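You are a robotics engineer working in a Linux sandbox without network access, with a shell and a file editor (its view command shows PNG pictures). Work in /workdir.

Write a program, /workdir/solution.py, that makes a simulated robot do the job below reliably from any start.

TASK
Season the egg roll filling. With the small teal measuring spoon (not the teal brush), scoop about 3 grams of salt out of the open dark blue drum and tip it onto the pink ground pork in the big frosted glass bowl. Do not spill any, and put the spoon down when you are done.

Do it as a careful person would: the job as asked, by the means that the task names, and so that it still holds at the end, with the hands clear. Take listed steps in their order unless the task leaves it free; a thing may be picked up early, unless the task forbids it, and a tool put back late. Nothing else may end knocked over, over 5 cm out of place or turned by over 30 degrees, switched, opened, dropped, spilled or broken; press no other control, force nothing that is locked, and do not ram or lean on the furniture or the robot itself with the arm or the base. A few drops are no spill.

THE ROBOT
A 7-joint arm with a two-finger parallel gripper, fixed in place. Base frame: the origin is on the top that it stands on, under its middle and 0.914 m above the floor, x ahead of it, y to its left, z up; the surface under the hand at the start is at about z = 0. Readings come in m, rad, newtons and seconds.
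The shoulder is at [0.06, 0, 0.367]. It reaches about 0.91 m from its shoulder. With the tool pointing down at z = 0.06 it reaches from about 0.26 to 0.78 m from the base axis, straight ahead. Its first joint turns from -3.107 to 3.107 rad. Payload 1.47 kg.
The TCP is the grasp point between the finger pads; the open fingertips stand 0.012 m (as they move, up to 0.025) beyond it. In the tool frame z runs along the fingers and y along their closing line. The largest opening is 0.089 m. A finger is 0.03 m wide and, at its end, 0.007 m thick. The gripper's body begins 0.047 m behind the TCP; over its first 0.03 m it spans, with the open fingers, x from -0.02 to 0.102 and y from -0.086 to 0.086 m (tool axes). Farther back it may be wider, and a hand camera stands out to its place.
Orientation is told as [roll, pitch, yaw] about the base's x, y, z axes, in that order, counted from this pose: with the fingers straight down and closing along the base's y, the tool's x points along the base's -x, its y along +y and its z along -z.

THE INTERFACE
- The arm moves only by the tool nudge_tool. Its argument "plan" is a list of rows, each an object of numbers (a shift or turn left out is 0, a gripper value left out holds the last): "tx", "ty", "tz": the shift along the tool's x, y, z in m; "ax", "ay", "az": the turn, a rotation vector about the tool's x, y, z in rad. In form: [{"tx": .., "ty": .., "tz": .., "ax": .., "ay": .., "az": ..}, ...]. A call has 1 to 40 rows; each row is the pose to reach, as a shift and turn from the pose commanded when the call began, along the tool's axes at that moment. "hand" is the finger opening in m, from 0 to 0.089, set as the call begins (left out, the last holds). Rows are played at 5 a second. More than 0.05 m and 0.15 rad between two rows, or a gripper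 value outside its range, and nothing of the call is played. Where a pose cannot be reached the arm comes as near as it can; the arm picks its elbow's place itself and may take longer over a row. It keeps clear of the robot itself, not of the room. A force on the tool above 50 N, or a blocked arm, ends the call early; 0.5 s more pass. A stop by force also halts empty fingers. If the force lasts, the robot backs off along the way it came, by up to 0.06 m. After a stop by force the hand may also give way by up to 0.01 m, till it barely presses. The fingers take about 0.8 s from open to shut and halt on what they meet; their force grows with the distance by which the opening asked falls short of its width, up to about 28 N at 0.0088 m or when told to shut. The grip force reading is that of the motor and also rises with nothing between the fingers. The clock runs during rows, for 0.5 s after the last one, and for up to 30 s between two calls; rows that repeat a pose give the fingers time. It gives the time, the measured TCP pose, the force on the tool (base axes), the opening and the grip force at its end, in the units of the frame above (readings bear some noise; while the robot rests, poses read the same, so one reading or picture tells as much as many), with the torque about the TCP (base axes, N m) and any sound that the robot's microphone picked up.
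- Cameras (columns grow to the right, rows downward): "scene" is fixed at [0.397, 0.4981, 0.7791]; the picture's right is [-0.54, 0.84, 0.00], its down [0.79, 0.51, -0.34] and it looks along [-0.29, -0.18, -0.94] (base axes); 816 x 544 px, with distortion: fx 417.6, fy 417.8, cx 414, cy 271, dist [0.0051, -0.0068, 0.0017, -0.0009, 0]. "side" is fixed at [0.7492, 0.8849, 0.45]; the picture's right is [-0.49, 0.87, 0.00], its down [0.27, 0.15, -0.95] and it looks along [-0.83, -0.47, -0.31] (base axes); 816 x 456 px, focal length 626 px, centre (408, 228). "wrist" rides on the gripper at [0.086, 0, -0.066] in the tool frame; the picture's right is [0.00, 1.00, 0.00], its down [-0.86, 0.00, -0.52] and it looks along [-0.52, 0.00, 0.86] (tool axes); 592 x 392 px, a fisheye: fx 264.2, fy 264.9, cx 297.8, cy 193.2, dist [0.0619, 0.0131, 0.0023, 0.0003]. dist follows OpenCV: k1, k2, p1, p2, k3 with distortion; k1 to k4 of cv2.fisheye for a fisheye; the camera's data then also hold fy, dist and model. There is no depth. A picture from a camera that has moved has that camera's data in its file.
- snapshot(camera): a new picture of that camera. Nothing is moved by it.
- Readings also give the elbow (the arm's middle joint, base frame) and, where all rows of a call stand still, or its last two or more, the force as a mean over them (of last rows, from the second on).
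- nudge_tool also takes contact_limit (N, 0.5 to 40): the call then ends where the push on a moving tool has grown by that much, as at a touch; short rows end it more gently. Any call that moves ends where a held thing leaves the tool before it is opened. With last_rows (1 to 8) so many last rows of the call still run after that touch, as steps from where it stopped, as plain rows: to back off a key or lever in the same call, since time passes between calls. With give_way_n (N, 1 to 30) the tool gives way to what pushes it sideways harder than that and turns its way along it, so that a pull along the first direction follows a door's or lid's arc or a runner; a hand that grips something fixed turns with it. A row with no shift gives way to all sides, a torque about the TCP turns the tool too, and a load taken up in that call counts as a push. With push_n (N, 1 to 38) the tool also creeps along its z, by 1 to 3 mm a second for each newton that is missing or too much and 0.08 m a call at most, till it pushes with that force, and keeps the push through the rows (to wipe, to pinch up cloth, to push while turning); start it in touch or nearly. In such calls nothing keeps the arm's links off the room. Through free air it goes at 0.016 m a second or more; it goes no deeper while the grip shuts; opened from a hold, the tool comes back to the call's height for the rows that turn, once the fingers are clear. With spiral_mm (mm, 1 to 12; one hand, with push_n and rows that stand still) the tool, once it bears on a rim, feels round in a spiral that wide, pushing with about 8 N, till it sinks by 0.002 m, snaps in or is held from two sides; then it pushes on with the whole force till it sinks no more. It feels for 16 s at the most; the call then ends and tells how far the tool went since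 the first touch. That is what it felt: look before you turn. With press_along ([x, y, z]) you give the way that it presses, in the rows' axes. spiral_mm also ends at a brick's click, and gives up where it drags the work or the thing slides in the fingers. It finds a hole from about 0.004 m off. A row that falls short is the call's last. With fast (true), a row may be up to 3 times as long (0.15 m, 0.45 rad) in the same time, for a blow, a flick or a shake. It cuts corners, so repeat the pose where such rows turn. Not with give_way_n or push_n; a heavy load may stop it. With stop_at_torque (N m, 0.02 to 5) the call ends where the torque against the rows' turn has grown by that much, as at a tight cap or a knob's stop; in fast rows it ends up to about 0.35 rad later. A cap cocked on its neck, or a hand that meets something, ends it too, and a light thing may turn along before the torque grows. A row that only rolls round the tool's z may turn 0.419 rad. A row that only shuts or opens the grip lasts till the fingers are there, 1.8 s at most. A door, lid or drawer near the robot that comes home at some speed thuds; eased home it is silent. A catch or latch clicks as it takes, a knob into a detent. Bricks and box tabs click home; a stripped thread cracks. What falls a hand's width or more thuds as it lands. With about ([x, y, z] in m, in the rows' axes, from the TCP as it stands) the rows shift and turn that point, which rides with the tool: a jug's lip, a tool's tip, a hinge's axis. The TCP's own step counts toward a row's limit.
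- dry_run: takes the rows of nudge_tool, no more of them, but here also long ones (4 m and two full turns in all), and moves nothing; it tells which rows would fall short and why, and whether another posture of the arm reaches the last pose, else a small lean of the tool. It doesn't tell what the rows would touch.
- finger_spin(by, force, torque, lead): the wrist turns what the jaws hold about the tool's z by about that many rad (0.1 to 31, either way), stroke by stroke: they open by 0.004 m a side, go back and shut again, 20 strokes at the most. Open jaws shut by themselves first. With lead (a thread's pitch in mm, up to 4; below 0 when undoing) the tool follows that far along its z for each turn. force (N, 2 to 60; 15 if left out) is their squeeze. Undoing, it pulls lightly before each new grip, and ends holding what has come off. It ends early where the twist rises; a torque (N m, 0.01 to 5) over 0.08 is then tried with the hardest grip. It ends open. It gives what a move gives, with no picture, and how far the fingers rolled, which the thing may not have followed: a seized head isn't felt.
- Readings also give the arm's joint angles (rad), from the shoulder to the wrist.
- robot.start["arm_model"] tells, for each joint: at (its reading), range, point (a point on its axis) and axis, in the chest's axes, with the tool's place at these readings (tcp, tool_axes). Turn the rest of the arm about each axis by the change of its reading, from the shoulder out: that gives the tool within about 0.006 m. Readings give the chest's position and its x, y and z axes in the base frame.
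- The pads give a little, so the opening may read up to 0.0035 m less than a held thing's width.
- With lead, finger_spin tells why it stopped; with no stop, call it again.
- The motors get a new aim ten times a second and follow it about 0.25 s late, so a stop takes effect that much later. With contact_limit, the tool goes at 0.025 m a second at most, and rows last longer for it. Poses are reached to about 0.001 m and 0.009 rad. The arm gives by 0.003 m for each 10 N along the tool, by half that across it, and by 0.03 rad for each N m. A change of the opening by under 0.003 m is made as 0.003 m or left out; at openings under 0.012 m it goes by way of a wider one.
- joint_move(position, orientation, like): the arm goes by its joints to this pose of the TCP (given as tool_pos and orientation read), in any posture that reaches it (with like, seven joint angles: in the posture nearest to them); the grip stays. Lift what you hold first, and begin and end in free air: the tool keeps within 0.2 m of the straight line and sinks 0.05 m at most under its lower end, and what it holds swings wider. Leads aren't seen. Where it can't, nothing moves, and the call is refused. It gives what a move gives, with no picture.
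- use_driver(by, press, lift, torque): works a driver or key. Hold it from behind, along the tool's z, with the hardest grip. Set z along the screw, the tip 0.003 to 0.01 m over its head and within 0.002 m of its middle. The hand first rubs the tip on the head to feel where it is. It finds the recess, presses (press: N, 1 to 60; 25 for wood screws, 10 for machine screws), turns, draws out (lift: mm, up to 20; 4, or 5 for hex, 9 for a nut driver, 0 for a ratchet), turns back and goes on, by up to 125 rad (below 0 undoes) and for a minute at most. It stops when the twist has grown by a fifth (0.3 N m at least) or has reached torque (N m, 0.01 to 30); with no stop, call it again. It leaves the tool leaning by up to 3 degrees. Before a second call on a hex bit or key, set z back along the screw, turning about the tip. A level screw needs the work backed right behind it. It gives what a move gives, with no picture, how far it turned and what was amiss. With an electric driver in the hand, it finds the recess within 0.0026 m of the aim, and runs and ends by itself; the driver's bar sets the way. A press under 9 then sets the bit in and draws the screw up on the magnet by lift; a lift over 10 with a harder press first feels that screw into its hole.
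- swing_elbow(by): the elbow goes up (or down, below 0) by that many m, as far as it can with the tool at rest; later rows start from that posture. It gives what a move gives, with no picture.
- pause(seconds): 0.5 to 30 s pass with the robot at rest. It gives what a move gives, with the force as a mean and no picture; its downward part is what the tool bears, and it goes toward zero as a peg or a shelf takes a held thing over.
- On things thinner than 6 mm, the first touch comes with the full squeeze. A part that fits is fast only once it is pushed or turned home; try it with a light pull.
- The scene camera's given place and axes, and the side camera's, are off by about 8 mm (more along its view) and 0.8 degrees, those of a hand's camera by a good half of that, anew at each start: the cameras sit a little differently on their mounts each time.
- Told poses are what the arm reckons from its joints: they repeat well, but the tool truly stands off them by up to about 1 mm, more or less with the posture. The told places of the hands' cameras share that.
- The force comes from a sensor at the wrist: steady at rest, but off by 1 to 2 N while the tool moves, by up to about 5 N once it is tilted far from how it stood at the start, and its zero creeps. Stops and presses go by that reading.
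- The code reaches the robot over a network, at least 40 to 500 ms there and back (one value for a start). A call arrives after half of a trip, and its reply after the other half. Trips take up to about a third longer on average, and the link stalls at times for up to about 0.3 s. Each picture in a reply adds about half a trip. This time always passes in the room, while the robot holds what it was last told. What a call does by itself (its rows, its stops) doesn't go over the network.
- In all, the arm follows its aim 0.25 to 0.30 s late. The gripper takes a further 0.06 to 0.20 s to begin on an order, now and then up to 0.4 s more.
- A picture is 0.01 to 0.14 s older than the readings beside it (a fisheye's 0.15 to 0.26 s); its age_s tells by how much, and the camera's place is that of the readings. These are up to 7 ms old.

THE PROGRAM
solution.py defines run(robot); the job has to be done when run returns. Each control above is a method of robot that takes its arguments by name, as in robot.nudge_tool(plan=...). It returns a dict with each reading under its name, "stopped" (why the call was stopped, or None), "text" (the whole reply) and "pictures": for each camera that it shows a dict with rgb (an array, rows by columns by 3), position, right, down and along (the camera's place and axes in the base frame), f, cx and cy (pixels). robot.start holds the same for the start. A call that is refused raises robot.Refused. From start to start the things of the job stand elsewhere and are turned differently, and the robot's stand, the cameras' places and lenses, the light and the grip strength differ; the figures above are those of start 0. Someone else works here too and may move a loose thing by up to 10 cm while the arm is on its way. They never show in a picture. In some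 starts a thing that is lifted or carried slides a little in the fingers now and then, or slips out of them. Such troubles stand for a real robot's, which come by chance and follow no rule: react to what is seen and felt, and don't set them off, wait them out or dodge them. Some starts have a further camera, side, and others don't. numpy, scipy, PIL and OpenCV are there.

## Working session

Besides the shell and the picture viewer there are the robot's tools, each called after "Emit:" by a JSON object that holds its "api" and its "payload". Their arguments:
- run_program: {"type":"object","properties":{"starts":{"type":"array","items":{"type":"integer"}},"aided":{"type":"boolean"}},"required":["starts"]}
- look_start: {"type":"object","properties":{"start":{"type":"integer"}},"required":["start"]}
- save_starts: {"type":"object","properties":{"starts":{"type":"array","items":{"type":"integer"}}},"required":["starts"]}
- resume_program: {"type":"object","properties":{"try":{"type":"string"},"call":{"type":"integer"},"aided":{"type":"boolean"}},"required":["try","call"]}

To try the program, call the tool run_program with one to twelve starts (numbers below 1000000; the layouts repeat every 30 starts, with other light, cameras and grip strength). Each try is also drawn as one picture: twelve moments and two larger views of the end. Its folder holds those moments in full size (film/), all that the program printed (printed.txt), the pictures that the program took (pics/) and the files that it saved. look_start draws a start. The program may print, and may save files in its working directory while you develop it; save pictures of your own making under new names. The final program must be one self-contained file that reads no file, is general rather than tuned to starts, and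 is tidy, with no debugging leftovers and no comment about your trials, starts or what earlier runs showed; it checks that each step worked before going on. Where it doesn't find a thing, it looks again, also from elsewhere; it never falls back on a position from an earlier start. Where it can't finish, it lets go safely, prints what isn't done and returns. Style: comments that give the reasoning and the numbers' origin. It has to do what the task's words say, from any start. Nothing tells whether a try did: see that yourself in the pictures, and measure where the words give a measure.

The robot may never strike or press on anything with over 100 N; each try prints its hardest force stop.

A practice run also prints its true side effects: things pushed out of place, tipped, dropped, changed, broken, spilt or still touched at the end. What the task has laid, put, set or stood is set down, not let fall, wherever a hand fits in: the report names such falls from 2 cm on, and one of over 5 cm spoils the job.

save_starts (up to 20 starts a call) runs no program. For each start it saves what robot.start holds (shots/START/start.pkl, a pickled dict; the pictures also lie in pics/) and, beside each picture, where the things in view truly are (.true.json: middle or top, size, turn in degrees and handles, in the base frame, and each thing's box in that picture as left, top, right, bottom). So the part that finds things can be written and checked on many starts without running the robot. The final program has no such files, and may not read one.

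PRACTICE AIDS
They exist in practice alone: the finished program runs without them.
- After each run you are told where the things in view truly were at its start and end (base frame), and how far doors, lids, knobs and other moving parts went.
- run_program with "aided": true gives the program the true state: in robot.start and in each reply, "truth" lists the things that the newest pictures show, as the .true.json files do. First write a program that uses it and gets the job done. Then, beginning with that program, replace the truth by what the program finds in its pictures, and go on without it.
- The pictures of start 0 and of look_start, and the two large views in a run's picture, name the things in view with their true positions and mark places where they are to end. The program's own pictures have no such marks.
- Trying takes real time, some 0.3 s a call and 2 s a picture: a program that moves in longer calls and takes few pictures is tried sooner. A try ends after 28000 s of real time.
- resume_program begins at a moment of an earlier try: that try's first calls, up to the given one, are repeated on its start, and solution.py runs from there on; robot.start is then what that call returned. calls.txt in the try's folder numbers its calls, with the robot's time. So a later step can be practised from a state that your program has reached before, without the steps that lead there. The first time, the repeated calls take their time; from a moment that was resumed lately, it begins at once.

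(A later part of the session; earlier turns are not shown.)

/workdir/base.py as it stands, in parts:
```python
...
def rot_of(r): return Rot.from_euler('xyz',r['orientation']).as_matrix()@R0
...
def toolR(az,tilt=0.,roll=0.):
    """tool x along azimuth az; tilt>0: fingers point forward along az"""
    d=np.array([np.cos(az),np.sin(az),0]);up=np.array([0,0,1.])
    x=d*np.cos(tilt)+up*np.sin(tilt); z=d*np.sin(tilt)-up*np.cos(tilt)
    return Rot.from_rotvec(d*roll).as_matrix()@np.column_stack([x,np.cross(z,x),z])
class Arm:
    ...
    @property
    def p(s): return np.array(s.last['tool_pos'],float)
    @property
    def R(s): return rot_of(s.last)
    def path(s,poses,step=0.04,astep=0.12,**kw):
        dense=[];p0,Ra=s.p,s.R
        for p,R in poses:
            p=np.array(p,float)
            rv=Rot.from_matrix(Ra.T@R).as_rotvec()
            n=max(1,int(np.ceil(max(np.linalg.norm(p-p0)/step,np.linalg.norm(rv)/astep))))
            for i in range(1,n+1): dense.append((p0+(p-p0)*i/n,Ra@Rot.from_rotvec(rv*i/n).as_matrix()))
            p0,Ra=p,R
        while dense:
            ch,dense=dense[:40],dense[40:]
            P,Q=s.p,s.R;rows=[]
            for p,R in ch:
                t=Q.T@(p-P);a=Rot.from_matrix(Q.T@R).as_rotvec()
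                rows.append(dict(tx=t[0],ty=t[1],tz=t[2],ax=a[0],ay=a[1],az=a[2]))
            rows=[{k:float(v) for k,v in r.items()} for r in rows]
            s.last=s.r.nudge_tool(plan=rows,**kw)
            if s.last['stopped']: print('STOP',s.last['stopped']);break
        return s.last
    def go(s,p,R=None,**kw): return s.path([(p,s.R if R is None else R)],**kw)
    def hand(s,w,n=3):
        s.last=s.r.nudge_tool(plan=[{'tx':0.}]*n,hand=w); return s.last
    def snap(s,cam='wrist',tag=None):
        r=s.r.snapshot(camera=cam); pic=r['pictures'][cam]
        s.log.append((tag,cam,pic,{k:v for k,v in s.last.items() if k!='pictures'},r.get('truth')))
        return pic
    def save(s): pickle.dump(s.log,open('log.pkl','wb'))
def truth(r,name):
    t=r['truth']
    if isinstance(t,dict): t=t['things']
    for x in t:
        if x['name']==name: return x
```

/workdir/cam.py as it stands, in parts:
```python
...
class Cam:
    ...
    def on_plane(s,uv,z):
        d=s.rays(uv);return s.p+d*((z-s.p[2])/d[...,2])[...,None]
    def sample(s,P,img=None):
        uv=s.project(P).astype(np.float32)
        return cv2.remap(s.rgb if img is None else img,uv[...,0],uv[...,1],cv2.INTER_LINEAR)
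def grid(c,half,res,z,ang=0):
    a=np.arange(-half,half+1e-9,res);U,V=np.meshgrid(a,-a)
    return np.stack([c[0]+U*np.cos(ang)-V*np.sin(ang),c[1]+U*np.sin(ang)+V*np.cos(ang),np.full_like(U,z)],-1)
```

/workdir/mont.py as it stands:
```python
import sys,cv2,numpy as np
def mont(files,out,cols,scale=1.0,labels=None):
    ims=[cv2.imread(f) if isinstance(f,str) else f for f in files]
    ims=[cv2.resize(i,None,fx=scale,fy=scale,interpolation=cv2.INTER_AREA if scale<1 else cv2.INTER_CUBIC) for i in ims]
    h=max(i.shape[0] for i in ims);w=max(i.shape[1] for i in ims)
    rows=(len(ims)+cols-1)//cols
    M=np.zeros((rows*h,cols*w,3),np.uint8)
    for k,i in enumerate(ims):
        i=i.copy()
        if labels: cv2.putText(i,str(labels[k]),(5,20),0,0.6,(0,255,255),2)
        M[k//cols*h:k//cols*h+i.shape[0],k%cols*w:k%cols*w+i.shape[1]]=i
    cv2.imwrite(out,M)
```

```bash
cd /workdir; cat > t.py <<'E'
from mont import *
from cam import *
from base import rot_of
import pickle
L=pickle.load(open('runs/004_start0/log.pkl','rb'))
ims=[]
for i,ax in((0,0),(2,1),(3,1)):
    c=Cam(L[i][2]);R=rot_of(L[i][3]);p=np.array(L[i][3]['tool_pos'])
    u=np.arange(-0.125,0.125,0.0005);v=np.arange(-0.24,0.05,0.0005);U,V=np.meshgrid(u,v)
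    im=c.sample(p+U[...,None]*R[:,ax]+V[...,None]*R[:,2])[...,::-1].copy()
    for x in np.arange(-0.12,0.121,0.02):
        X=int((x+0.125)/0.0005);cv2.line(im,(X,0),(X,600),(0,255,0) if abs(x)>1e-6 else (0,0,255),1);cv2.putText(im,'%d'%round(x*100),(X,570),0,0.4,(0,255,255))
    for z in np.arange(-0.24,0.05,0.02):
        Z=int((z+0.24)/0.0005);cv2.line(im,(0,Z),(600,Z),(0,255,0) if abs(z)>1e-6 else (0,0,255),1);cv2.putText(im,'%d'%round(z*100),(0,Z),0,0.4,(0,255,255))
    ims.append(im)
mont(ims,'v/a.png',3,1.2)
ims=[]
for i in (1,4,8):
    c=Cam(L[i][2]); im=c.sample(grid((0,0),0.3,0.001,0.1))[...,::-1].copy()
    for k in range(0,601,50): cv2.line(im,(k,0),(k,600),(0,255,0) if k!=300 else (0,0,255),1);cv2.line(im,(0,k),(600,k),(0,255,0) if k!=300 else (0,0,255),1)
    ims.append(im)
mont(ims,'v/b.png',3,0.9)
E
python3 t.py
```

```text
(no output)
```

View /workdir/v/a.png

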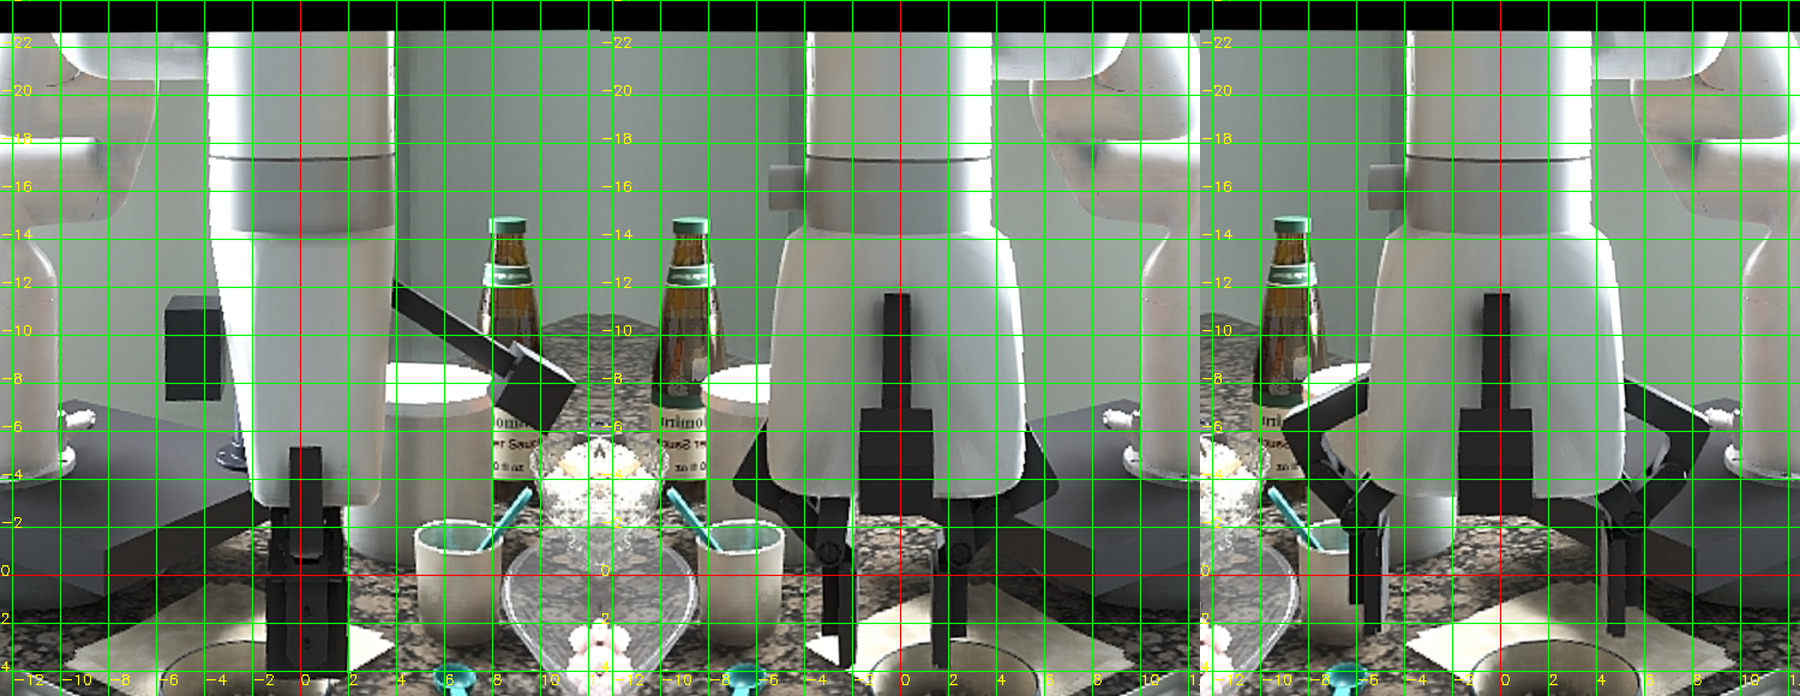

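View /workdir/v/b.png

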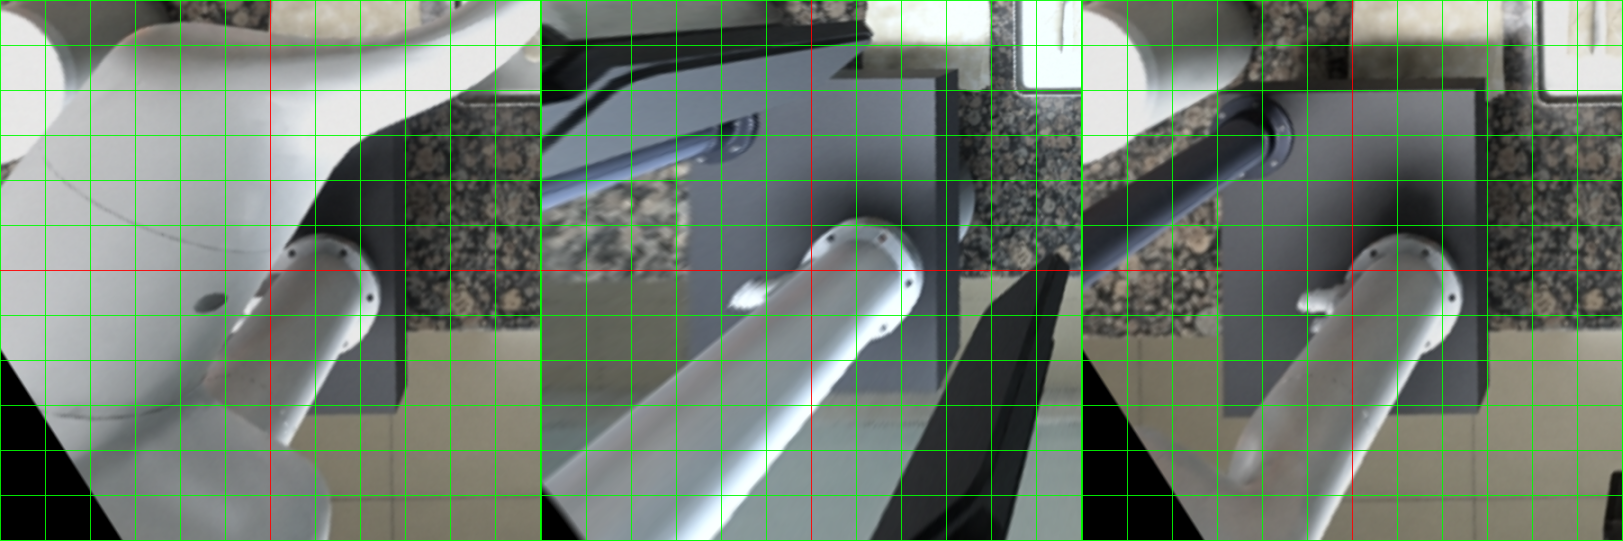

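```bash
cd /workdir; cat > sp.py <<'E'
def spoonR(az,pitch=0.,roll=0.):
    d=np.array([np.cos(az)*np.cos(pitch),np.sin(az)*np.cos(pitch),-np.sin(pitch)])
    l=np.array([-np.sin(az),np.cos(az),0]);R=np.column_stack([d,l,np.cross(d,l)])
    return R@Rot.from_rotvec([roll,0,0]).as_matrix()
rad=np.radians
def brief(a,tag=''):
    r=a.last;print(tag,r['t'],r['tool_pos'],r['contact_force'],r['ft_torque'],r['finger_gap'],r['grasp_force'],r['stopped'])
def pick(a,robot,alpha=30,back=0.075):
    sp=truth(robot.start,'teal measuring spoon')
    az=rad(sp['yaw']+180);d=np.array([np.cos(az),np.sin(az),0])
    B=np.array(sp['centre'])+0.0495*d;B[2]=0.0125
    G=B-back*d;G[2]=0
    R=toolR(az,rad(alpha))
    P=G-R@np.array([-0.013,0,0.024])
    a.go(a.p*[1,1,0]+[0,0,0.33])
    a.go(P+[0,0,0.25],R,hand=0.03)
    a.go(P+[0,0,0.012],R);a.snap(tag='pre')
    a.go(P+[0,0,-0.006],R,step=0.002,contact_limit=3);brief(a,'touch');print(P,a.last['text'][:300])
    a.go(a.p+[0,0,0.0018],R);brief(a)
    a.hand(0,6);brief(a,'shut');a.snap(tag='shut')
    Rs=spoonR(az,rad(-5))
    a.off=a.R.T@(B-a.p);a.rel=a.R.T@Rs;a.home=(a.p,a.R);print(a.off)
    a.go(a.p+[0,0,0.2]);a.snap(tag='lift');brief(a)
def held(a,B,Rs):
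    R=Rs@a.rel.T;return np.array(B)-R@a.off,R
E
cat > e3.py <<'E'
def run(robot):
    a=Arm(robot)
    D=np.array(truth(robot.start,'salt drum')['centre'])*[1,1,0]
    pick(a,robot)
    az=np.arctan2(D[1],D[0]-0.06);d=np.array([np.cos(az),np.sin(az),0])
    W=lambda r,z,t:held(a,D+r*d+[0,0,z],spoonR(az,rad(t)))
    a.path([W(-0.01,0.2,55),W(-0.012,0.115,55)]);brief(a);a.snap(tag='a')
    for w in [(0.003,0.088,55),(0.018,0.084,42),(0.021,0.097,33),(0.021,0.112,22),(0.016,0.128,10),(0.005,0.145,0)]:
        a.path([W(*w)],step=0.005,astep=0.05);brief(a,w);a.snap(tag=w)
    a.snap('side');a.snap('scene')
    a.save()
E
cat base.py sp.py e3.py > solution.py
```

```text
(no output)
```

Emit:
{"api": "run_program", "payload": {"starts": [21], "aided": true}}

```text
start 21: the program ran to its end; ended at 26 s after 26 calls; force stops 0; side effects: none; picture: runs/005_start21/film.png
truly, at the start (base frame, m): teal measuring spoon middle [0.306, 0.333, 0.003], turned -130.0 degrees; salt drum middle [0.509, 0.142, 0.064], turned -45.0 degrees; frosted glass bowl middle [0.492, 0.464, 0.078], turned -45.0 degrees; egg roll middle [0.358, 0.024, 0.018], turned 42.0 degrees; egg roll middle [0.39, -0.008, 0.018], turned 45.0 degrees; egg roll wrapper middle [0.212, 0.155, 0.005], its own corners [[0.085, 0.166, 0.003], [0.199, 0.029, 0.005], [0.336, 0.143, 0.005], [0.222, 0.28, 0.004]], 100% lying open; egg roll wrapper middle [0.211, 0.15, 0.004], its own corners [[0.084, 0.14, 0.004], [0.217, 0.024, 0.004], [0.335, 0.158, 0.004], [0.201, 0.275, 0.004]], 100% lying open; egg roll wrapper middle [0.214, 0.152, 0.002], its own corners [[0.086, 0.147, 0.002], [0.216, 0.025, 0.001], [0.339, 0.155, 0.002], [0.209, 0.277, 0.002]], 100% lying open; egg roll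 wrapper middle [0.209, 0.155, 0.003], its own corners [[0.081, 0.161, 0.002], [0.2, 0.029, 0.002], [0.334, 0.148, 0.003], [0.214, 0.28, 0.002]], 100% lying open; egg roll wrapper middle [0.211, 0.152, 0.001], its own corners [[0.083, 0.154, 0.001], [0.206, 0.026, 0.001], [0.335, 0.149, 0.001], [0.212, 0.278, 0.001]], 100% lying open; egg roll middle [0.422, -0.04, 0.018], turned 48.0 degrees; steel tray middle [0.424, -0.042, 0.009], turned -45.0 degrees; teal pastry brush middle [0.198, 0.356, 0.062], turned 64.0 degrees; egg roll middle [0.454, -0.072, 0.018], turned 51.0 degrees; brush cup middle [0.191, 0.339, 0.038], turned -45.0 degrees; cornstarch lid middle [0.001, 0.348, 0.148], turned -45.0 degrees
truly, at the end (base frame, m): teal measuring spoon middle [0.306, 0.333, 0.003], turned -130.0 degrees; salt drum middle [0.509, 0.142, 0.064], turned -45.0 degrees; frosted glass bowl middle [0.492, 0.464, 0.078], turned -45.0 degrees; egg roll middle [0.358, 0.024, 0.018], turned 42.0 degrees; egg roll middle [0.39, -0.008, 0.018], turned 45.0 degrees; egg roll middle [0.422, -0.04, 0.018], turned 48.0 degrees; steel tray middle [0.424, -0.042, 0.009], turned -45.0 degrees; egg roll middle [0.454, -0.072, 0.018], turned 51.0 degrees; egg roll wrapper middle [0.212, 0.155, 0.005], its own corners [[0.085, 0.166, 0.003], [0.199, 0.029, 0.005], [0.336, 0.143, 0.005], [0.222, 0.28, 0.004]], 100% lying open; egg roll wrapper middle [0.214, 0.152, 0.002], its own corners [[0.086, 0.147, 0.002], [0.216, 0.025, 0.001], [0.339, 0.155, 0.002], [0.209, 0.277, 0.002]], 100% lying open; egg roll wrapper middle [0.211, 0.15, 0.004], its own corners [[0.084, 0.14, 0.004], [0.217, 0.024, 0.004], [0.335, 0.158, 0.004], [0.201, 0.275, 0.004]], 100% lying open; egg roll wrapper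 middle [0.211, 0.152, 0.001], its own corners [[0.083, 0.154, 0.001], [0.206, 0.026, 0.001], [0.335, 0.149, 0.001], [0.212, 0.278, 0.001]], 100% lying open; egg roll wrapper middle [0.209, 0.155, 0.003], its own corners [[0.081, 0.161, 0.002], [0.2, 0.029, 0.002], [0.334, 0.148, 0.003], [0.214, 0.28, 0.002]], 100% lying open; egg middle [0.727, 0.018, 0.025], turned -56.0 degrees; teal pastry brush middle [0.198, 0.356, 0.062], turned 64.0 degrees; brush cup middle [0.191, 0.34, 0.038], turned -44.0 degrees
STOP stopped in row 2: the force on the tool changed by as much as was asked; the commanded pose now lies on the row's line, as far along as the tool got
touch 8.4 [0.2909, 0.3125, 0.0407] [0.7, -0.6, 1.0] [0.06, 0.08, 0.0] 0.0305 0.1 stopped in row 2: the force on the tool changed by as much as was asked; the commanded pose now lies on the row's line, as far along as the tool got
[0.28913218 0.31289771 0.02728461] t: 8.4
tool_pos: [0.2909, 0.3125, 0.0407]
orientation: [-0.004, 0.522, -2.269]
contact_force: [0.7, -0.6, 1.0]
ft_torque: [0.06, 0.08, 0.0]
finger_gap: 0.0305
grasp_force: 0.1
joint angles: [0.763, 0.672, 0.227, 2.759, 0.209, -0.815, -0.155]
elbow: [0.2127, 0.162, 0.5651]
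joints allow a turn about t
 9.2 [0.2908, 0.3127, 0.0428] [0.2, -0.2, -0.5] [0.08, -0.03, 0.0] 0.0305 0.0 None
shut 11.4 [0.2907, 0.3126, 0.0428] [0.1, 0.1, -0.4] [0.02, -0.01, -0.01] 0.0 20.4 None
[ 0.0498139  -0.00163729  0.06368059]
 13.3 [0.2904, 0.3109, 0.2427] [0.2, 0.3, -0.4] [0.0, 0.01, -0.01] 0.0 20.5 None
 16.5 [0.4867, 0.1341, 0.1932] [-0.7, 0.2, -0.4] [-0.04, -0.1, 0.07] 0.0 20.7 None
(0.003, 0.088, 55) 18.4 [0.5016, 0.1386, 0.1688] [-0.2, 0.0, 0.1] [-0.01, -0.05, 0.02] 0.0 20.4 None
(0.018, 0.084, 42) 20.1 [0.499, 0.1369, 0.1594] [-0.4, 0.1, -0.3] [-0.01, -0.07, 0.03] 0.0 20.7 None
(0.021, 0.097, 33) 21.6 [0.4911, 0.1346, 0.1665] [0.0, 0.1, -0.3] [-0.01, 0.0, 0.03] 0.0 20.4 None
(0.021, 0.112, 22) 23.1 [0.4787, 0.1314, 0.173] [-0.4, 0.4, -0.1] [-0.07, -0.06, 0.0] 0.0 19.5 None
(0.016, 0.128, 10) 24.7 [0.463, 0.1261, 0.1774] [0.2, -0.1, -0.2] [0.03, 0.0, 0.01] 0.0 20.1 None
(0.005, 0.145, 0) 26.2 [0.4451, 0.1201, 0.1812] [0.0, 0.3, -0.5] [-0.01, -0.03, -0.01] 0.0 20.1 None
```

Emit:
{"api": "run_program", "payload": {"starts": [8], "aided": true}}

```text
start 8: the program ran to its end; ended at 34 s after 26 calls; force stops 0; side effects: measuring spoon is still touched; picture: runs/006_start8/film.png
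truly, at the start (base frame, m): teal measuring spoon middle [0.068, 0.462, 0.003], turned -141.0 degrees; salt drum middle [0.26, 0.46, 0.064], turned 0.0 degrees; frosted glass bowl middle [0.02, 0.676, 0.078], turned 0.0 degrees; teal pastry brush middle [-0.112, 0.391, 0.062], turned 109.0 degrees; onion piece middle [-0.072, 0.668, 0.022], turned 30.0 degrees; brush cup middle [-0.105, 0.375, 0.038], turned 0.0 degrees; cutting board middle [0.028, 0.734, 0.008], turned 8.0 degrees; carrot piece middle [-0.136, 0.624, 0.023], turned 20.0 degrees; egg roll middle [0.237, 0.27, 0.018], turned 87.0 degrees; carrot piece middle [-0.149, 0.597, 0.02], turned 100.0 degrees; egg roll wrapper middle [0.041, 0.26, 0.005], its own corners [[-0.057, 0.177, 0.003], [0.12, 0.161, 0.005], [0.136, 0.339, 0.005], [-0.041, 0.355, 0.004]], 100% lying open; egg roll wrapper middle [0.044, 0.259, 0.002], its own corners [[-0.043, 0.165, 0.002], [0.135, 0.171, 0.001], [0.13, 0.349, 0.002], [-0.048, 0.343, 0.002]], 100% lying open; egg roll wrapper middle [0.043, 0.255, 0.004], its own corners [[-0.04, 0.158, 0.004], [0.137, 0.17, 0.004], [0.126, 0.348, 0.004], [-0.052, 0.336, 0.004]], 100% lying open; egg roll wrapper middle [0.038, 0.258, 0.003], its own corners [[-0.056, 0.172, 0.002], [0.121, 0.162, 0.002], [0.132, 0.34, 0.003], [-0.046, 0.35, 0.002]], 100% lying open; egg roll wrapper middle [0.041, 0.257, 0.001], its own corners [[-0.051, 0.168, 0.001], [0.128, 0.164, 0.001], [0.132, 0.343, 0.001], [-0.047, 0.346, 0.001]], 100% lying open; egg roll middle [0.282, 0.27, 0.018], turned 90.0 degrees
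truly, at the end (base frame, m): teal measuring spoon middle [0.237, 0.406, 0.139], turned -113.0 degrees; salt drum middle [0.26, 0.46, 0.064], turned 0.0 degrees; frosted glass bowl middle [0.02, 0.676, 0.078], turned 0.0 degrees; egg roll middle [0.237, 0.27, 0.018], turned 87.0 degrees; egg roll middle [0.282, 0.27, 0.018], turned 90.0 degrees; egg roll middle [0.327, 0.27, 0.018], turned 93.0 degrees; steel tray middle [0.33, 0.27, 0.009], turned 0.0 degrees; egg roll middle [0.372, 0.27, 0.018], turned 96.0 degrees; egg roll wrapper middle [0.044, 0.259, 0.002], its own corners [[-0.043, 0.165, 0.002], [0.135, 0.171, 0.001], [0.13, 0.349, 0.002], [-0.048, 0.343, 0.002]], 100% lying open; egg roll wrapper middle [0.041, 0.26, 0.005], its own corners [[-0.057, 0.177, 0.003], [0.12, 0.161, 0.005], [0.136, 0.339, 0.005], [-0.041, 0.355, 0.004]], 100% lying open; egg roll wrapper middle [0.043, 0.255, 0.004], its own corners [[-0.04, 0.158, 0.004], [0.137, 0.17, 0.004], [0.126, 0.348, 0.004], [-0.052, 0.336, 0.004]], 100% lying open; egg roll wrapper middle [0.041, 0.257, 0.001], its own corners [[-0.051, 0.168, 0.001], [0.128, 0.164, 0.001], [0.132, 0.343, 0.001], [-0.047, 0.346, 0.001]], 100% lying open; egg roll wrapper middle [0.038, 0.258, 0.003], its own corners [[-0.056, 0.172, 0.002], [0.121, 0.162, 0.002], [0.132, 0.34, 0.003], [-0.046, 0.35, 0.002]], 100% lying open; egg middle [0.502, 0.527, 0.025], turned -11.0 degrees; teal pastry brush middle [-0.112, 0.391, 0.062], turned 109.0 degrees; brush cup middle [-0.105, 0.375, 0.038], turned 0.0 degrees
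STOP stopped in row 7: the force on the tool changed by as much as was asked; the commanded pose now lies on the row's line, as far along as the tool got
touch 10.5 [0.048, 0.4453, 0.0293] [-0.7, -0.1, 0.7] [-0.05, -0.07, -0.04] 0.03 0.0 stopped in row 7: the force on the tool changed by as much as was asked; the commanded pose now lies on the row's line, as far along as the tool got
[0.04760639 0.44548558 0.02728461] t: 10.5
tool_pos: [0.048, 0.4453, 0.0293]
orientation: [0.007, 0.526, -2.458]
contact_force: [-0.7, -0.1, 0.7]
ft_torque: [-0.05, -0.07, -0.04]
finger_gap: 0.03
grasp_force: 0.0
joint angles: [1.243, 0.635, 0.449, 2.293, -1.726, 0.672, 2.522]
elbow: [0.1069, 0.2081, 0.5749]
joints allow a turn about
 11.5 [0.0481, 0.4456, 0.0315] [-0.9, 0.1, 0.3] [-0.03, -0.1, -0.04] 0.03 0.1 None
shut 13.9 [0.048, 0.4455, 0.0314] [-0.8, -0.1, 0.2] [-0.01, -0.1, -0.04] 0.0152 27.7 None
[ 0.05606569 -0.00013521  0.05388018]
 16.1 [0.0481, 0.4436, 0.2312] [-0.4, 0.5, 0.6] [-0.11, -0.03, -0.06] 0.0152 27.3 None
 19.8 [0.247, 0.4303, 0.19] [0.3, 0.7, -0.4] [-0.09, 0.04, 0.0] 0.0144 28.4 None
(0.003, 0.088, 55) 22.4 [0.2524, 0.4429, 0.1625] [0.3, 0.2, 0.1] [-0.09, 0.08, -0.01] 0.0141 28.5 None
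(0.018, 0.084, 42) 24.5 [0.2524, 0.4413, 0.152] [0.0, -0.2, 0.2] [-0.08, 0.04, 0.01] 0.0141 28.0 None
(0.021, 0.097, 33) 26.5 [0.2491, 0.435, 0.1578] [0.3, 0.3, 0.3] [-0.04, 0.04, 0.0] 0.0141 27.9 None
(0.021, 0.112, 22) 28.5 [0.2466, 0.4258, 0.1639] [-0.1, 0.2, -0.1] [-0.03, -0.01, -0.01] 0.0141 28.2 None
(0.016, 0.128, 10) 30.6 [0.2392, 0.4125, 0.1658] [-0.3, 0.0, 0.0] [-0.02, -0.04, -0.01] 0.0141 28.3 None
(0.005, 0.145, 0) 32.7 [0.2332, 0.3965, 0.1699] [0.0, 0.2, 0.9] [-0.12, 0.0, -0.02] 0.0141 28.0 None
```

```bash
cd /workdir; python3 -c "
from mont import *
import pickle
L=pickle.load(open('runs/006_start8/log.pkl','rb'))
for l in L:
    for t in l[4]:
        if 'spoon' in t['name'] : print(l[0],t)
print(set(t['name'] for l in L for t in l[4]))
mont([L[i][2]['rgb'][30:330,150:450,::-1] for i in range(10)],'v/a.png',5,1.25)
"
```

```text
pre {'name': 'teal measuring spoon', 'centre': [0.068, 0.462, 0.003], 'size': [0.13, 0.031, 0.014], 'yaw': -141.0, 'tilt': 5, 'foot_top_z': [-0.01, 0.016], 'handles': [[0.051, 0.448, 0.005]]}
shut {'name': 'teal measuring spoon', 'centre': [0.068, 0.462, 0.003], 'size': [0.13, 0.031, 0.014], 'yaw': -140.0, 'tilt': 5, 'foot_top_z': [-0.01, 0.016], 'handles': [[0.051, 0.448, 0.006]]}
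lift {'name': 'teal measuring spoon', 'centre': [0.068, 0.46, 0.203], 'size': [0.13, 0.031, 0.014], 'yaw': -140.0, 'tilt': 5, 'foot_top_z': [0.19, 0.217], 'handles': [[0.051, 0.447, 0.205]]}
a {'name': 'teal measuring spoon', 'centre': [0.24, 0.414, 0.16], 'size': [0.13, 0.031, 0.014], 'yaw': -114.0, 'tilt': 56, 'foot_top_z': [0.102, 0.218], 'handles': [[0.237, 0.406, 0.18]]}
(0.003, 0.088, 55) {'name': 'teal measuring spoon', 'centre': [0.245, 0.425, 0.137], 'size': [0.13, 0.031, 0.014], 'yaw': -113.0, 'tilt': 56, 'foot_top_z': [0.078, 0.195], 'handles': [[0.241, 0.417, 0.157]]}
(0.018, 0.084, 42) {'name': 'teal measuring spoon', 'centre': [0.247, 0.429, 0.122], 'size': [0.13, 0.031, 0.014], 'yaw': -113.0, 'tilt': 43, 'foot_top_z': [0.072, 0.172], 'handles': [[0.242, 0.417, 0.14]]}
(0.021, 0.097, 33) {'name': 'teal measuring spoon', 'centre': [0.246, 0.428, 0.127], 'size': [0.13, 0.031, 0.014], 'yaw': -113.0, 'tilt': 34, 'foot_top_z': [0.084, 0.17], 'handles': [[0.24, 0.414, 0.142]]}
(0.021, 0.112, 22) {'name': 'teal measuring spoon', 'centre': [0.245, 0.424, 0.131], 'size': [0.13, 0.031, 0.014], 'yaw': -113.0, 'tilt': 24, 'foot_top_z': [0.099, 0.164], 'handles': [[0.238, 0.407, 0.144]]}
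(0.016, 0.128, 10) {'name': 'teal measuring spoon', 'centre': [0.241, 0.417, 0.133], 'size': [0.13, 0.031, 0.014], 'yaw': -113.0, 'tilt': 11, 'foot_top_z': [0.114, 0.153], 'handles': [[0.233, 0.398, 0.142]]}
(0.005, 0.145, 0) {'name': 'teal measuring spoon', 'centre': [0.237, 0.406, 0.139], 'size': [0.13, 0.031, 0.014], 'yaw': -113.0, 'tilt': 1, 'foot_top_z': [0.131, 0.148], 'handles': [[0.229, 0.386, 0.144]]}
None {'name': 'teal measuring spoon', 'centre': [0.237, 0.406, 0.139], 'size': [0.13, 0.031, 0.014], 'yaw': -113.0, 'tilt': 1, 'foot_top_z': [0.13, 0.147], 'handles': [[0.228, 0.386, 0.143]]}
None {'name': 'teal measuring spoon', 'centre': [0.237, 0.406, 0.139], 'size': [0.13, 0.031, 0.014], 'yaw': -113.0, 'tilt': 1, 'foot_top_z': [0.13, 0.147], 'handles': [[0.228, 0.386, 0.143]]}
{'steel tray', 'cutting board', 'teal measuring spoon', 'carrot piece', 'white plate', 'egg', 'onion piece', 'frosted glass bowl', 'brush cup', 'egg roll', 'egg roll wrapper', 'salt drum', 'teal pastry brush', 'cornstarch lid'}
```

View /workdir/v/a.png

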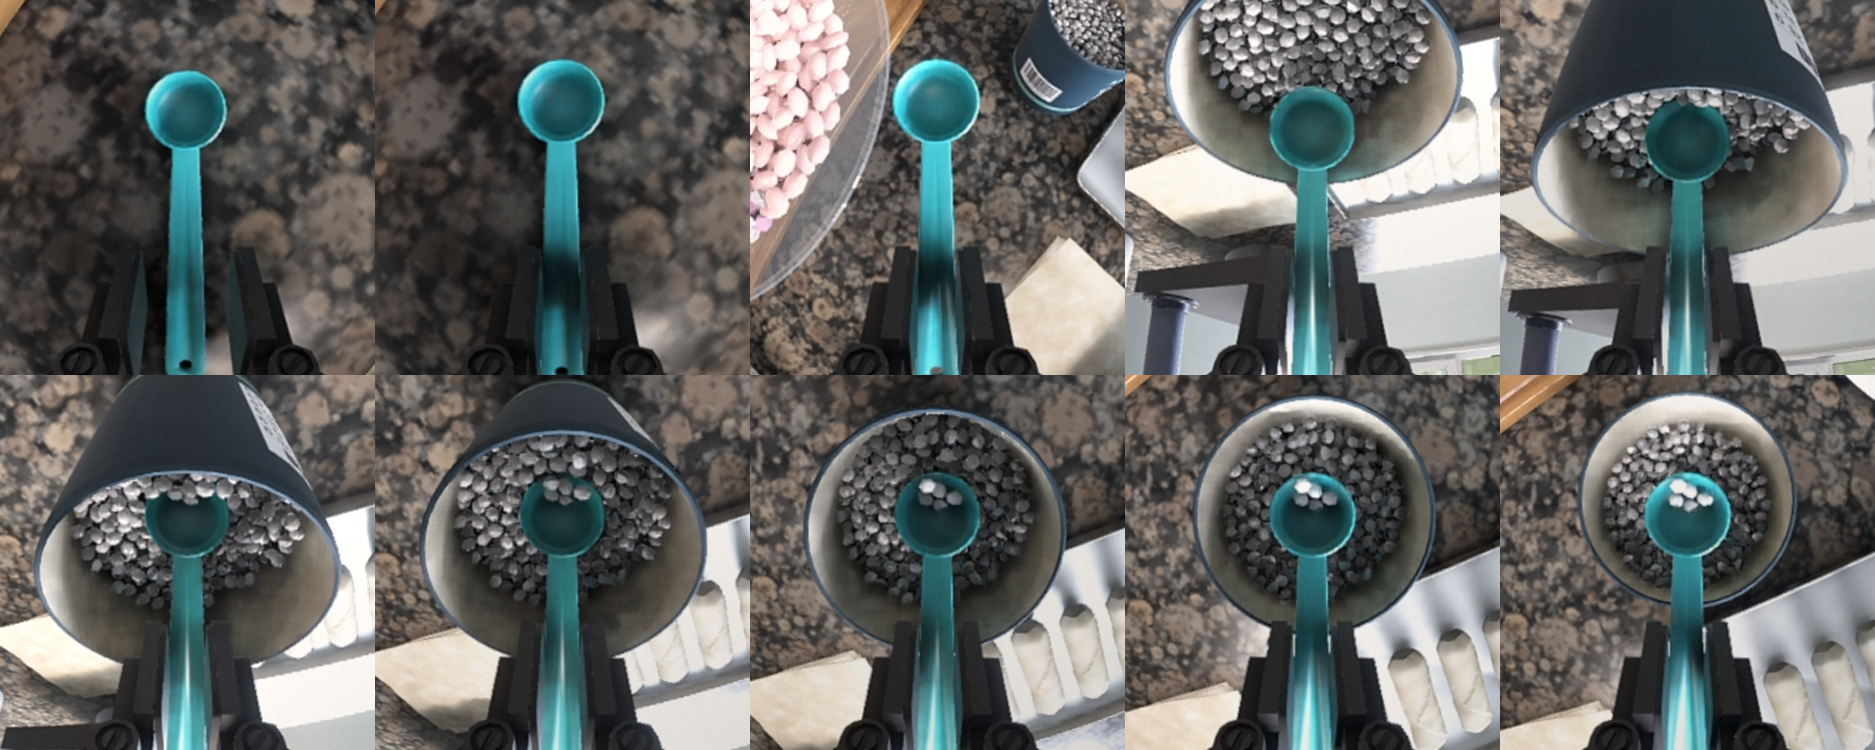

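```bash
cd /workdir; python3 -c "
from cam import *
import pickle
d=pickle.load(open('shots/0/start.pkl','rb'));c=Cam(d['pictures']['scene'])
for uv in [(200,428),(296,495),(128,522),(172,478),(225,500)]: print(c.on_plane(np.array(uv),0.018).round(3))
"
cat >> sp.py <<'E'
def refit(a):
    r=a.r.snapshot(camera='wrist');sp=truth(r,'teal measuring spoon')
    Rs=a.R@a.rel
    B=np.array(sp['centre'])+Rs@[0.0495,0,0.0055]
    o=a.R.T@(B-a.p);print('refit',a.off.round(4),o.round(4));a.off=o
def scoop(a,D,az,ws,snap=False):
    d=np.array([np.cos(az),np.sin(az),0])
    W=lambda r,z,t:held(a,D+r*d+[0,0,z],spoonR(az,rad(t)))
    a.path([W(ws[0][0],0.16,ws[0][2])]);refit(a)
    a.path([W(*ws[0])])
    if snap:
        for w in ws[1:]: a.path([W(*w)],step=0.005,astep=0.05);brief(a,w);a.snap(tag=w)
    else:
        a.path([W(*w) for w in ws[1:]],step=0.005,astep=0.05);brief(a);a.snap(tag='full')
E
cat > e4.py <<'E'
def run(robot):
    a=Arm(robot)
    D=np.array(truth(robot.start,'salt drum')['centre'])*[1,1,0]
    pick(a,robot)
    az=np.arctan2(D[1],D[0]-0.06)
    S=np.array([0.62,0.22,0]);az2=np.arctan2(S[1],S[0]-0.06)
    for k in range(2):
        scoop(a,D,az,[(-0.015,0.115,60),(-0.005,0.08,60),(0.018,0.076,47),(0.021,0.09,37),(0.021,0.112,22),(0.016,0.128,10),(0.005,0.145,0)],k==0)
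        a.path([held(a,D+[0,0,0.19],spoonR(az))],step=0.01)
        a.path([held(a,S+[0,0,0.19],spoonR(az2)),held(a,S+[0,0,0.06],spoonR(az2))],step=0.02);a.snap(tag='s0')
        a.path([held(a,S+[0,0,0.042],spoonR(az2,rad(30))),held(a,S+[0,0,0.042],spoonR(az2,rad(30),rad(70)))],step=0.02,astep=0.07);brief(a);a.snap(tag='s1')
        a.path([held(a,S+[0,0,0.05],spoonR(az2,rad(75),rad(70)))],step=0.02,astep=0.07);brief(a);a.snap(tag='s1')
        a.path([held(a,S+[0,0,0.07],spoonR(az2,rad(10)))]);a.snap(tag='s2')
        a.path([held(a,S+[-0.03,0,0.2],spoonR(az2,rad(10)))]);a.snap(tag='s2');a.snap('scene')
    a.save()
E
cat base.py sp.py e4.py > solution.py
```

```text
[0.599 0.195 0.018]
[0.591 0.396 0.018]
[0.765 0.194 0.018]
[0.681 0.209 0.018]
[0.658 0.304 0.018]
```

```bash
cd /workdir; sed -i 's/S=np.array(\[0.62,0.22,0\])/S=np.array([0.67,0.31,0])/' e4.py; cat base.py sp.py e4.py > solution.py
```

```text
(no output)
```

Emit:
{"api": "run_program", "payload": {"starts": [8], "aided": true}}

```text
start 8: the program crashed; ended at 73 s after 42 calls; force stops 0; side effects: none; picture: runs/007_start8/film.png
truly, at the start (base frame, m): teal measuring spoon middle [0.068, 0.462, 0.003], turned -141.0 degrees; salt drum middle [0.26, 0.46, 0.064], turned 0.0 degrees; frosted glass bowl middle [0.02, 0.676, 0.078], turned 0.0 degrees; teal pastry brush middle [-0.112, 0.391, 0.062], turned 109.0 degrees; onion piece middle [-0.072, 0.668, 0.022], turned 30.0 degrees; brush cup middle [-0.105, 0.375, 0.038], turned 0.0 degrees; cutting board middle [0.028, 0.734, 0.008], turned 8.0 degrees; carrot piece middle [-0.136, 0.624, 0.023], turned 20.0 degrees; egg roll middle [0.237, 0.27, 0.018], turned 87.0 degrees; carrot piece middle [-0.149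, 0.597, 0.02], turned 100.0 degrees; egg roll wrapper middle [0.041, 0.26, 0.005], its own corners [[-0.057, 0.177, 0.003], [0.12, 0.161, 0.005], [0.136, 0.339, 0.005], [-0.041, 0.355, 0.004]], 100% lying open; egg roll wrapper middle [0.044, 0.259, 0.002], its own corners [[-0.043, 0.165, 0.002], [0.135, 0.171, 0.001], [0.13, 0.349, 0.002], [-0.048, 0.343, 0.002]], 100% lying open; egg roll wrapper middle [0.043, 0.255, 0.004], its own corners [[-0.04, 0.158, 0.004], [0.137, 0.17, 0.004], [0.126, 0.348, 0.004], [-0.052, 0.336, 0.004]], 100% lying open; egg roll wrapper middle [0.038, 0.258, 0.003], its own corners [[-0.056, 0.172, 0.002], [0.121, 0.162, 0.002], [0.132, 0.34, 0.003], [-0.046, 0.35, 0.002]], 100% lying open; egg roll wrapper middle [0.041, 0.257, 0.001], its own corners [[-0.051, 0.168, 0.001], [0.128, 0.164, 0.001], [0.132, 0.343, 0.001], [-0.047, 0.346, 0.001]], 100% lying open; egg roll middle [0.282, 0.27, 0.018], turned 90.0 degrees
truly, at the end (base frame, m): teal measuring spoon middle [0.014, 0.429, 0.003], turned -119.0 degrees; salt drum middle [0.26, 0.46, 0.064], turned 0.0 degrees; frosted glass bowl middle [0.02, 0.676, 0.078], turned 0.0 degrees; egg roll middle [0.372, 0.27, 0.018], turned 96.0 degrees
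truly, parts that move: kitchen scale tare button slides from 0 (shut) to 2 (open) mm: -0 at the start, -0 to -0 on the way, -0 at the end
about the
 11.4 [0.0469, 0.4448, 0.0312] [-0.8, 0.1, 0.4] [-0.06, -0.08, -0.06] 0.03 0.1 None
shut 13.9 [0.0468, 0.4448, 0.0311] [-0.6, 0.2, 0.4] [-0.06, -0.06, -0.04] 0.0152 27.4 None
[ 0.05691534 -0.00019635  0.05481584]
STOP stopped in row 5: the held thing left the tool; the commanded pose is now the measured one
 16.0 [0.047, 0.4444, 0.2162] [-0.4, 0.1, 0.2] [-0.05, -0.04, -0.04] 0.0 21.3 stopped in row 5: the held thing left the tool; the commanded pose is now the measured one
refit [ 0.0569 -0.0002  0.0548] [ 0.1028 -0.2134  0.2637]
(-0.005, 0.08, 60) 22.7 [0.3932, 0.4234, 0.3361] [0.3, 0.7, -0.2] [-0.11, 0.05, 0.0] 0.0 21.4 None
(0.018, 0.076, 47) 27.0 [0.4632, 0.3945, 0.3599] [0.5, 0.7, -0.1] [-0.1, 0.07, -0.01] 0.0 21.3 None
(0.021, 0.09, 37) 30.2 [0.4449, 0.351, 0.3702] [0.1, 0.3, 0.1] [-0.05, 0.01, 0.01] 0.0 21.6 None
(0.021, 0.112, 22) 34.4 [0.4164, 0.2862, 0.37] [0.0, 0.3, 0.2] [-0.06, 0.0, 0.0] 0.0 21.7 None
(0.016, 0.128, 10) 37.9 [0.3938, 0.2348, 0.3552] [-0.2, 0.3, 0.1] [-0.04, -0.03, -0.01] 0.0 21.4 None
(0.005, 0.145, 0) 41.3 [0.3748, 0.1917, 0.3391] [-0.6, 0.1, 0.1] [-0.02, -0.08, -0.04] 0.0 21.1 None
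 54.9 [0.5692, -0.0287, 0.0308] [-0.2, 0.4, 0.6] [-0.11, -0.04, -0.04] 0.0 21.2 None
 58.3 [0.6167, -0.0046, 0.191] [0.0, 0.3, 0.0] [-0.02, -0.01, 0.01] 0.0 21.5 None
refit [ 0.1028 -0.2134  0.2637] [ 0.0294 -0.4908  0.4557]
Traceback (most recent call last):
  File "solution.py", line 95, in run
    scoop(a,D,az,[(-0.015,0.115,60),(-0.005,0.08,60),(0.018,0.076,47),(0.021,0.09,37),(0.021,0.112,22),(0.016,0.128,10),(0.005,0.145,0)],k==0)
    ~~~~~^^^^^^^^^^^^^^^^^^^^^^^^^^^^^^^^^^^^^^^^^^^^^^^^^^^^^^^^^^^^^^^^^^^^^^^^^^^^^^^^^^^^^^^^^^^^^^^^^^^^^^^^^^^^^^^^^^^^^^^^^^^^^^^^^^^^^
  File "solution.py", line 87, in scoop
    a.path([W(*w) for w in ws[1:]],step=0.005,astep=0.05);brief(a);a.snap(tag='full')
    ~~~~~~^^^^^^^^^^^^^^^^^^^^^^^^^^^^^^^^^^^^^^^^^^^^^^^
  File "solution.py", line 33, in path
    s.last=s.r.nudge_tool(plan=rows,**kw)
           ~~~~~~~~~~~~~~^^^^^^^^^^^^^^^^
Refused: row 1 steps farther than a row can; nothing moved
```

```bash
cd /workdir; sed -i "s/;print(P,a.last\['text'\]\[:300\])//" sp.py; sed -i "s/print('STOP',s.last\['stopped'\])/print('STOP',s.last['stopped'][:60])/" base.py; sed -i "s/,r\['stopped'\])/)/" sp.py; sed -i "s/    pick(a,robot)/    pick(a,robot)\n    if a.last['finger_gap']<0.005: return/" e4.py;  cat base.py sp.py e4.py > solution.py
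```

```text
(no output)
```

Emit:
{"api": "run_program", "payload": {"starts": [38], "aided": true}}

```text
start 38: the program ran to its end; ended at 84 s after 54 calls; force stops 0; side effects: spilled 15 ml or g; measuring spoon is still touched; something was spilt; picture: runs/008_start38/film.png
truly, at the start (base frame, m): teal measuring spoon middle [0.068, 0.462, 0.003], turned -141.0 degrees; salt drum middle [0.26, 0.46, 0.064], turned 0.0 degrees; frosted glass bowl middle [0.02, 0.676, 0.078], turned 0.0 degrees; egg roll middle [0.372, 0.27, 0.018], turned 96.0 degrees; egg roll middle [0.327, 0.27, 0.018], turned 93.0 degrees; egg roll middle [0.282, 0.27, 0.018], turned 90.0 degrees; steel tray middle [0.33, 0.27, 0.009], turned 0.0 degrees; egg roll middle [0.237, 0.27, 0.018], turned 87.0 degrees; egg middle [0.502, 0.527, 0.025], turned -11.0 degrees; egg middle [0.561, 0.529, 0.025], turned -43.0 degrees; white plate middle [0.535, 0.568, 0.012], turned 0.0 degrees; kitchen scale middle [0.67, 0.3, 0.009], turned 0.0 degrees
truly, at the end (base frame, m): teal measuring spoon middle [0.596, 0.288, 0.203], turned -152.0 degrees; salt drum middle [0.26, 0.46, 0.064], turned 0.0 degrees; frosted glass bowl middle [0.02, 0.676, 0.078], turned 0.0 degrees; kitchen scale middle [0.67, 0.3, 0.009], turned 0.0 degrees; kitchen scale tare button middle [0.725, 0.214, 0.019], slid to -0.0 (shut 0.0, open 0.002); egg roll middle [0.372, 0.27, 0.018], turned 96.0 degrees; egg middle [0.561, 0.529, 0.025], turned -43.0 degrees; egg middle [0.502, 0.527, 0.025], turned -11.0 degrees; egg roll middle [0.327, 0.27, 0.018], turned 93.0 degrees; steel tray middle [0.33, 0.27, 0.009], turned 0.0 degrees; white plate middle [0.535, 0.568, 0.012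], turned 0.0 degrees; egg roll middle [0.282, 0.27, 0.018], turned 90.0 degrees; egg roll middle [0.237, 0.27, 0.018], turned 87.0 degrees
truly, parts that move: kitchen scale tare button slides from 0 (shut) to 2 (open) mm: -0 at the start, -0 to -0 on the way, -0 at the end
STOP stopped in row 8: the force on the tool changed by as much a
touch 10.4 [0.0481, 0.4439, 0.0288] [0.2, 0.2, 0.1] [-0.03, 0.01, -0.01] 0.0304 0.7
 11.2 [0.0488, 0.4445, 0.031] [0.5, 0.0, -0.5] [0.03, 0.04, 0.02] 0.0304 0.1
shut 13.4 [0.049, 0.4445, 0.0309] [0.5, -0.1, -0.6] [0.04, 0.02, 0.03] 0.0154 27.6
[ 0.05619208 -0.00116626  0.05337845]
 15.1 [0.0478, 0.4438, 0.2301] [0.2, 0.1, -1.1] [0.07, -0.04, 0.01] 0.0154 28.3
refit [ 0.0562 -0.0012  0.0534] [ 0.0563 -0.0001  0.0528]
(-0.005, 0.08, 60) 21.4 [0.2525, 0.441, 0.1562] [-0.1, -0.3, 0.9] [-0.03, -0.03, 0.0] 0.0154 28.1
(0.018, 0.076, 47) 23.3 [0.2546, 0.4458, 0.1462] [-0.5, -1.7, 0.2] [-0.06, 0.05, -0.01] 0.0154 27.9
(0.021, 0.09, 37) 24.8 [0.2516, 0.4391, 0.1525] [0.1, -0.3, -0.6] [-0.07, 0.07, 0.0] 0.0154 27.5
(0.021, 0.112, 22) 26.8 [0.2458, 0.425, 0.1624] [0.6, 0.0, -0.7] [-0.02, 0.09, 0.0] 0.0154 28.2
(0.016, 0.128, 10) 28.5 [0.2392, 0.4119, 0.1653] [-0.2, 0.0, -0.1] [-0.01, -0.03, 0.01] 0.0154 27.7
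(0.005, 0.145, 0) 30.0 [0.2333, 0.397, 0.1685] [0.4, 0.2, -1.3] [0.03, 0.04, 0.03] 0.0154 27.8
 44.0 [0.6267, 0.262, 0.0849] [0.3, 0.2, 0.1] [-0.05, 0.02, 0.05] 0.0154 27.9
 46.7 [0.6555, 0.2766, 0.1106] [0.3, 0.3, -0.2] [-0.03, 0.02, 0.04] 0.0154 28.7
refit [ 0.0563 -0.0001  0.0528] [0.0545 0.0001 0.055 ]
 62.9 [0.234, 0.3978, 0.1718] [0.8, 0.0, -0.1] [-0.01, 0.09, 0.05] 0.0154 27.9
 76.5 [0.6292, 0.2606, 0.0863] [0.4, 0.0, 0.0] [-0.03, 0.03, 0.07] 0.0154 27.7
 79.1 [0.6569, 0.2757, 0.11] [0.3, -0.1, -0.4] [0.02, 0.04, 0.04] 0.0154 28.1
```

```bash
cd /workdir; python3 -c "
from mont import *
import pickle
L=pickle.load(open('runs/008_start38/log.pkl','rb'))
print([(i,l[0]) for i,l in enumerate(L)])
mont([L[i][2]['rgb'][30:230,200:400,::-1] for i in (3,4,5,6,7,8,9,10,15,16)],'v/a.png',5,1.9)
mont([L[i][2]['rgb'][:,:,::-1] for i in (12,13,19,20)],'v/b.png',2,1.2)
"
```

```text
[(0, 'pre'), (1, 'shut'), (2, 'lift'), (3, (-0.005, 0.08, 60)), (4, (0.018, 0.076, 47)), (5, (0.021, 0.09, 37)), (6, (0.021, 0.112, 22)), (7, (0.016, 0.128, 10)), (8, (0.005, 0.145, 0)), (9, 's0'), (10, 's1'), (11, 's1'), (12, 's2'), (13, 's2'), (14, None), (15, 'full'), (16, 's0'), (17, 's1'), (18, 's1'), (19, 's2'), (20, 's2'), (21, None)]
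```

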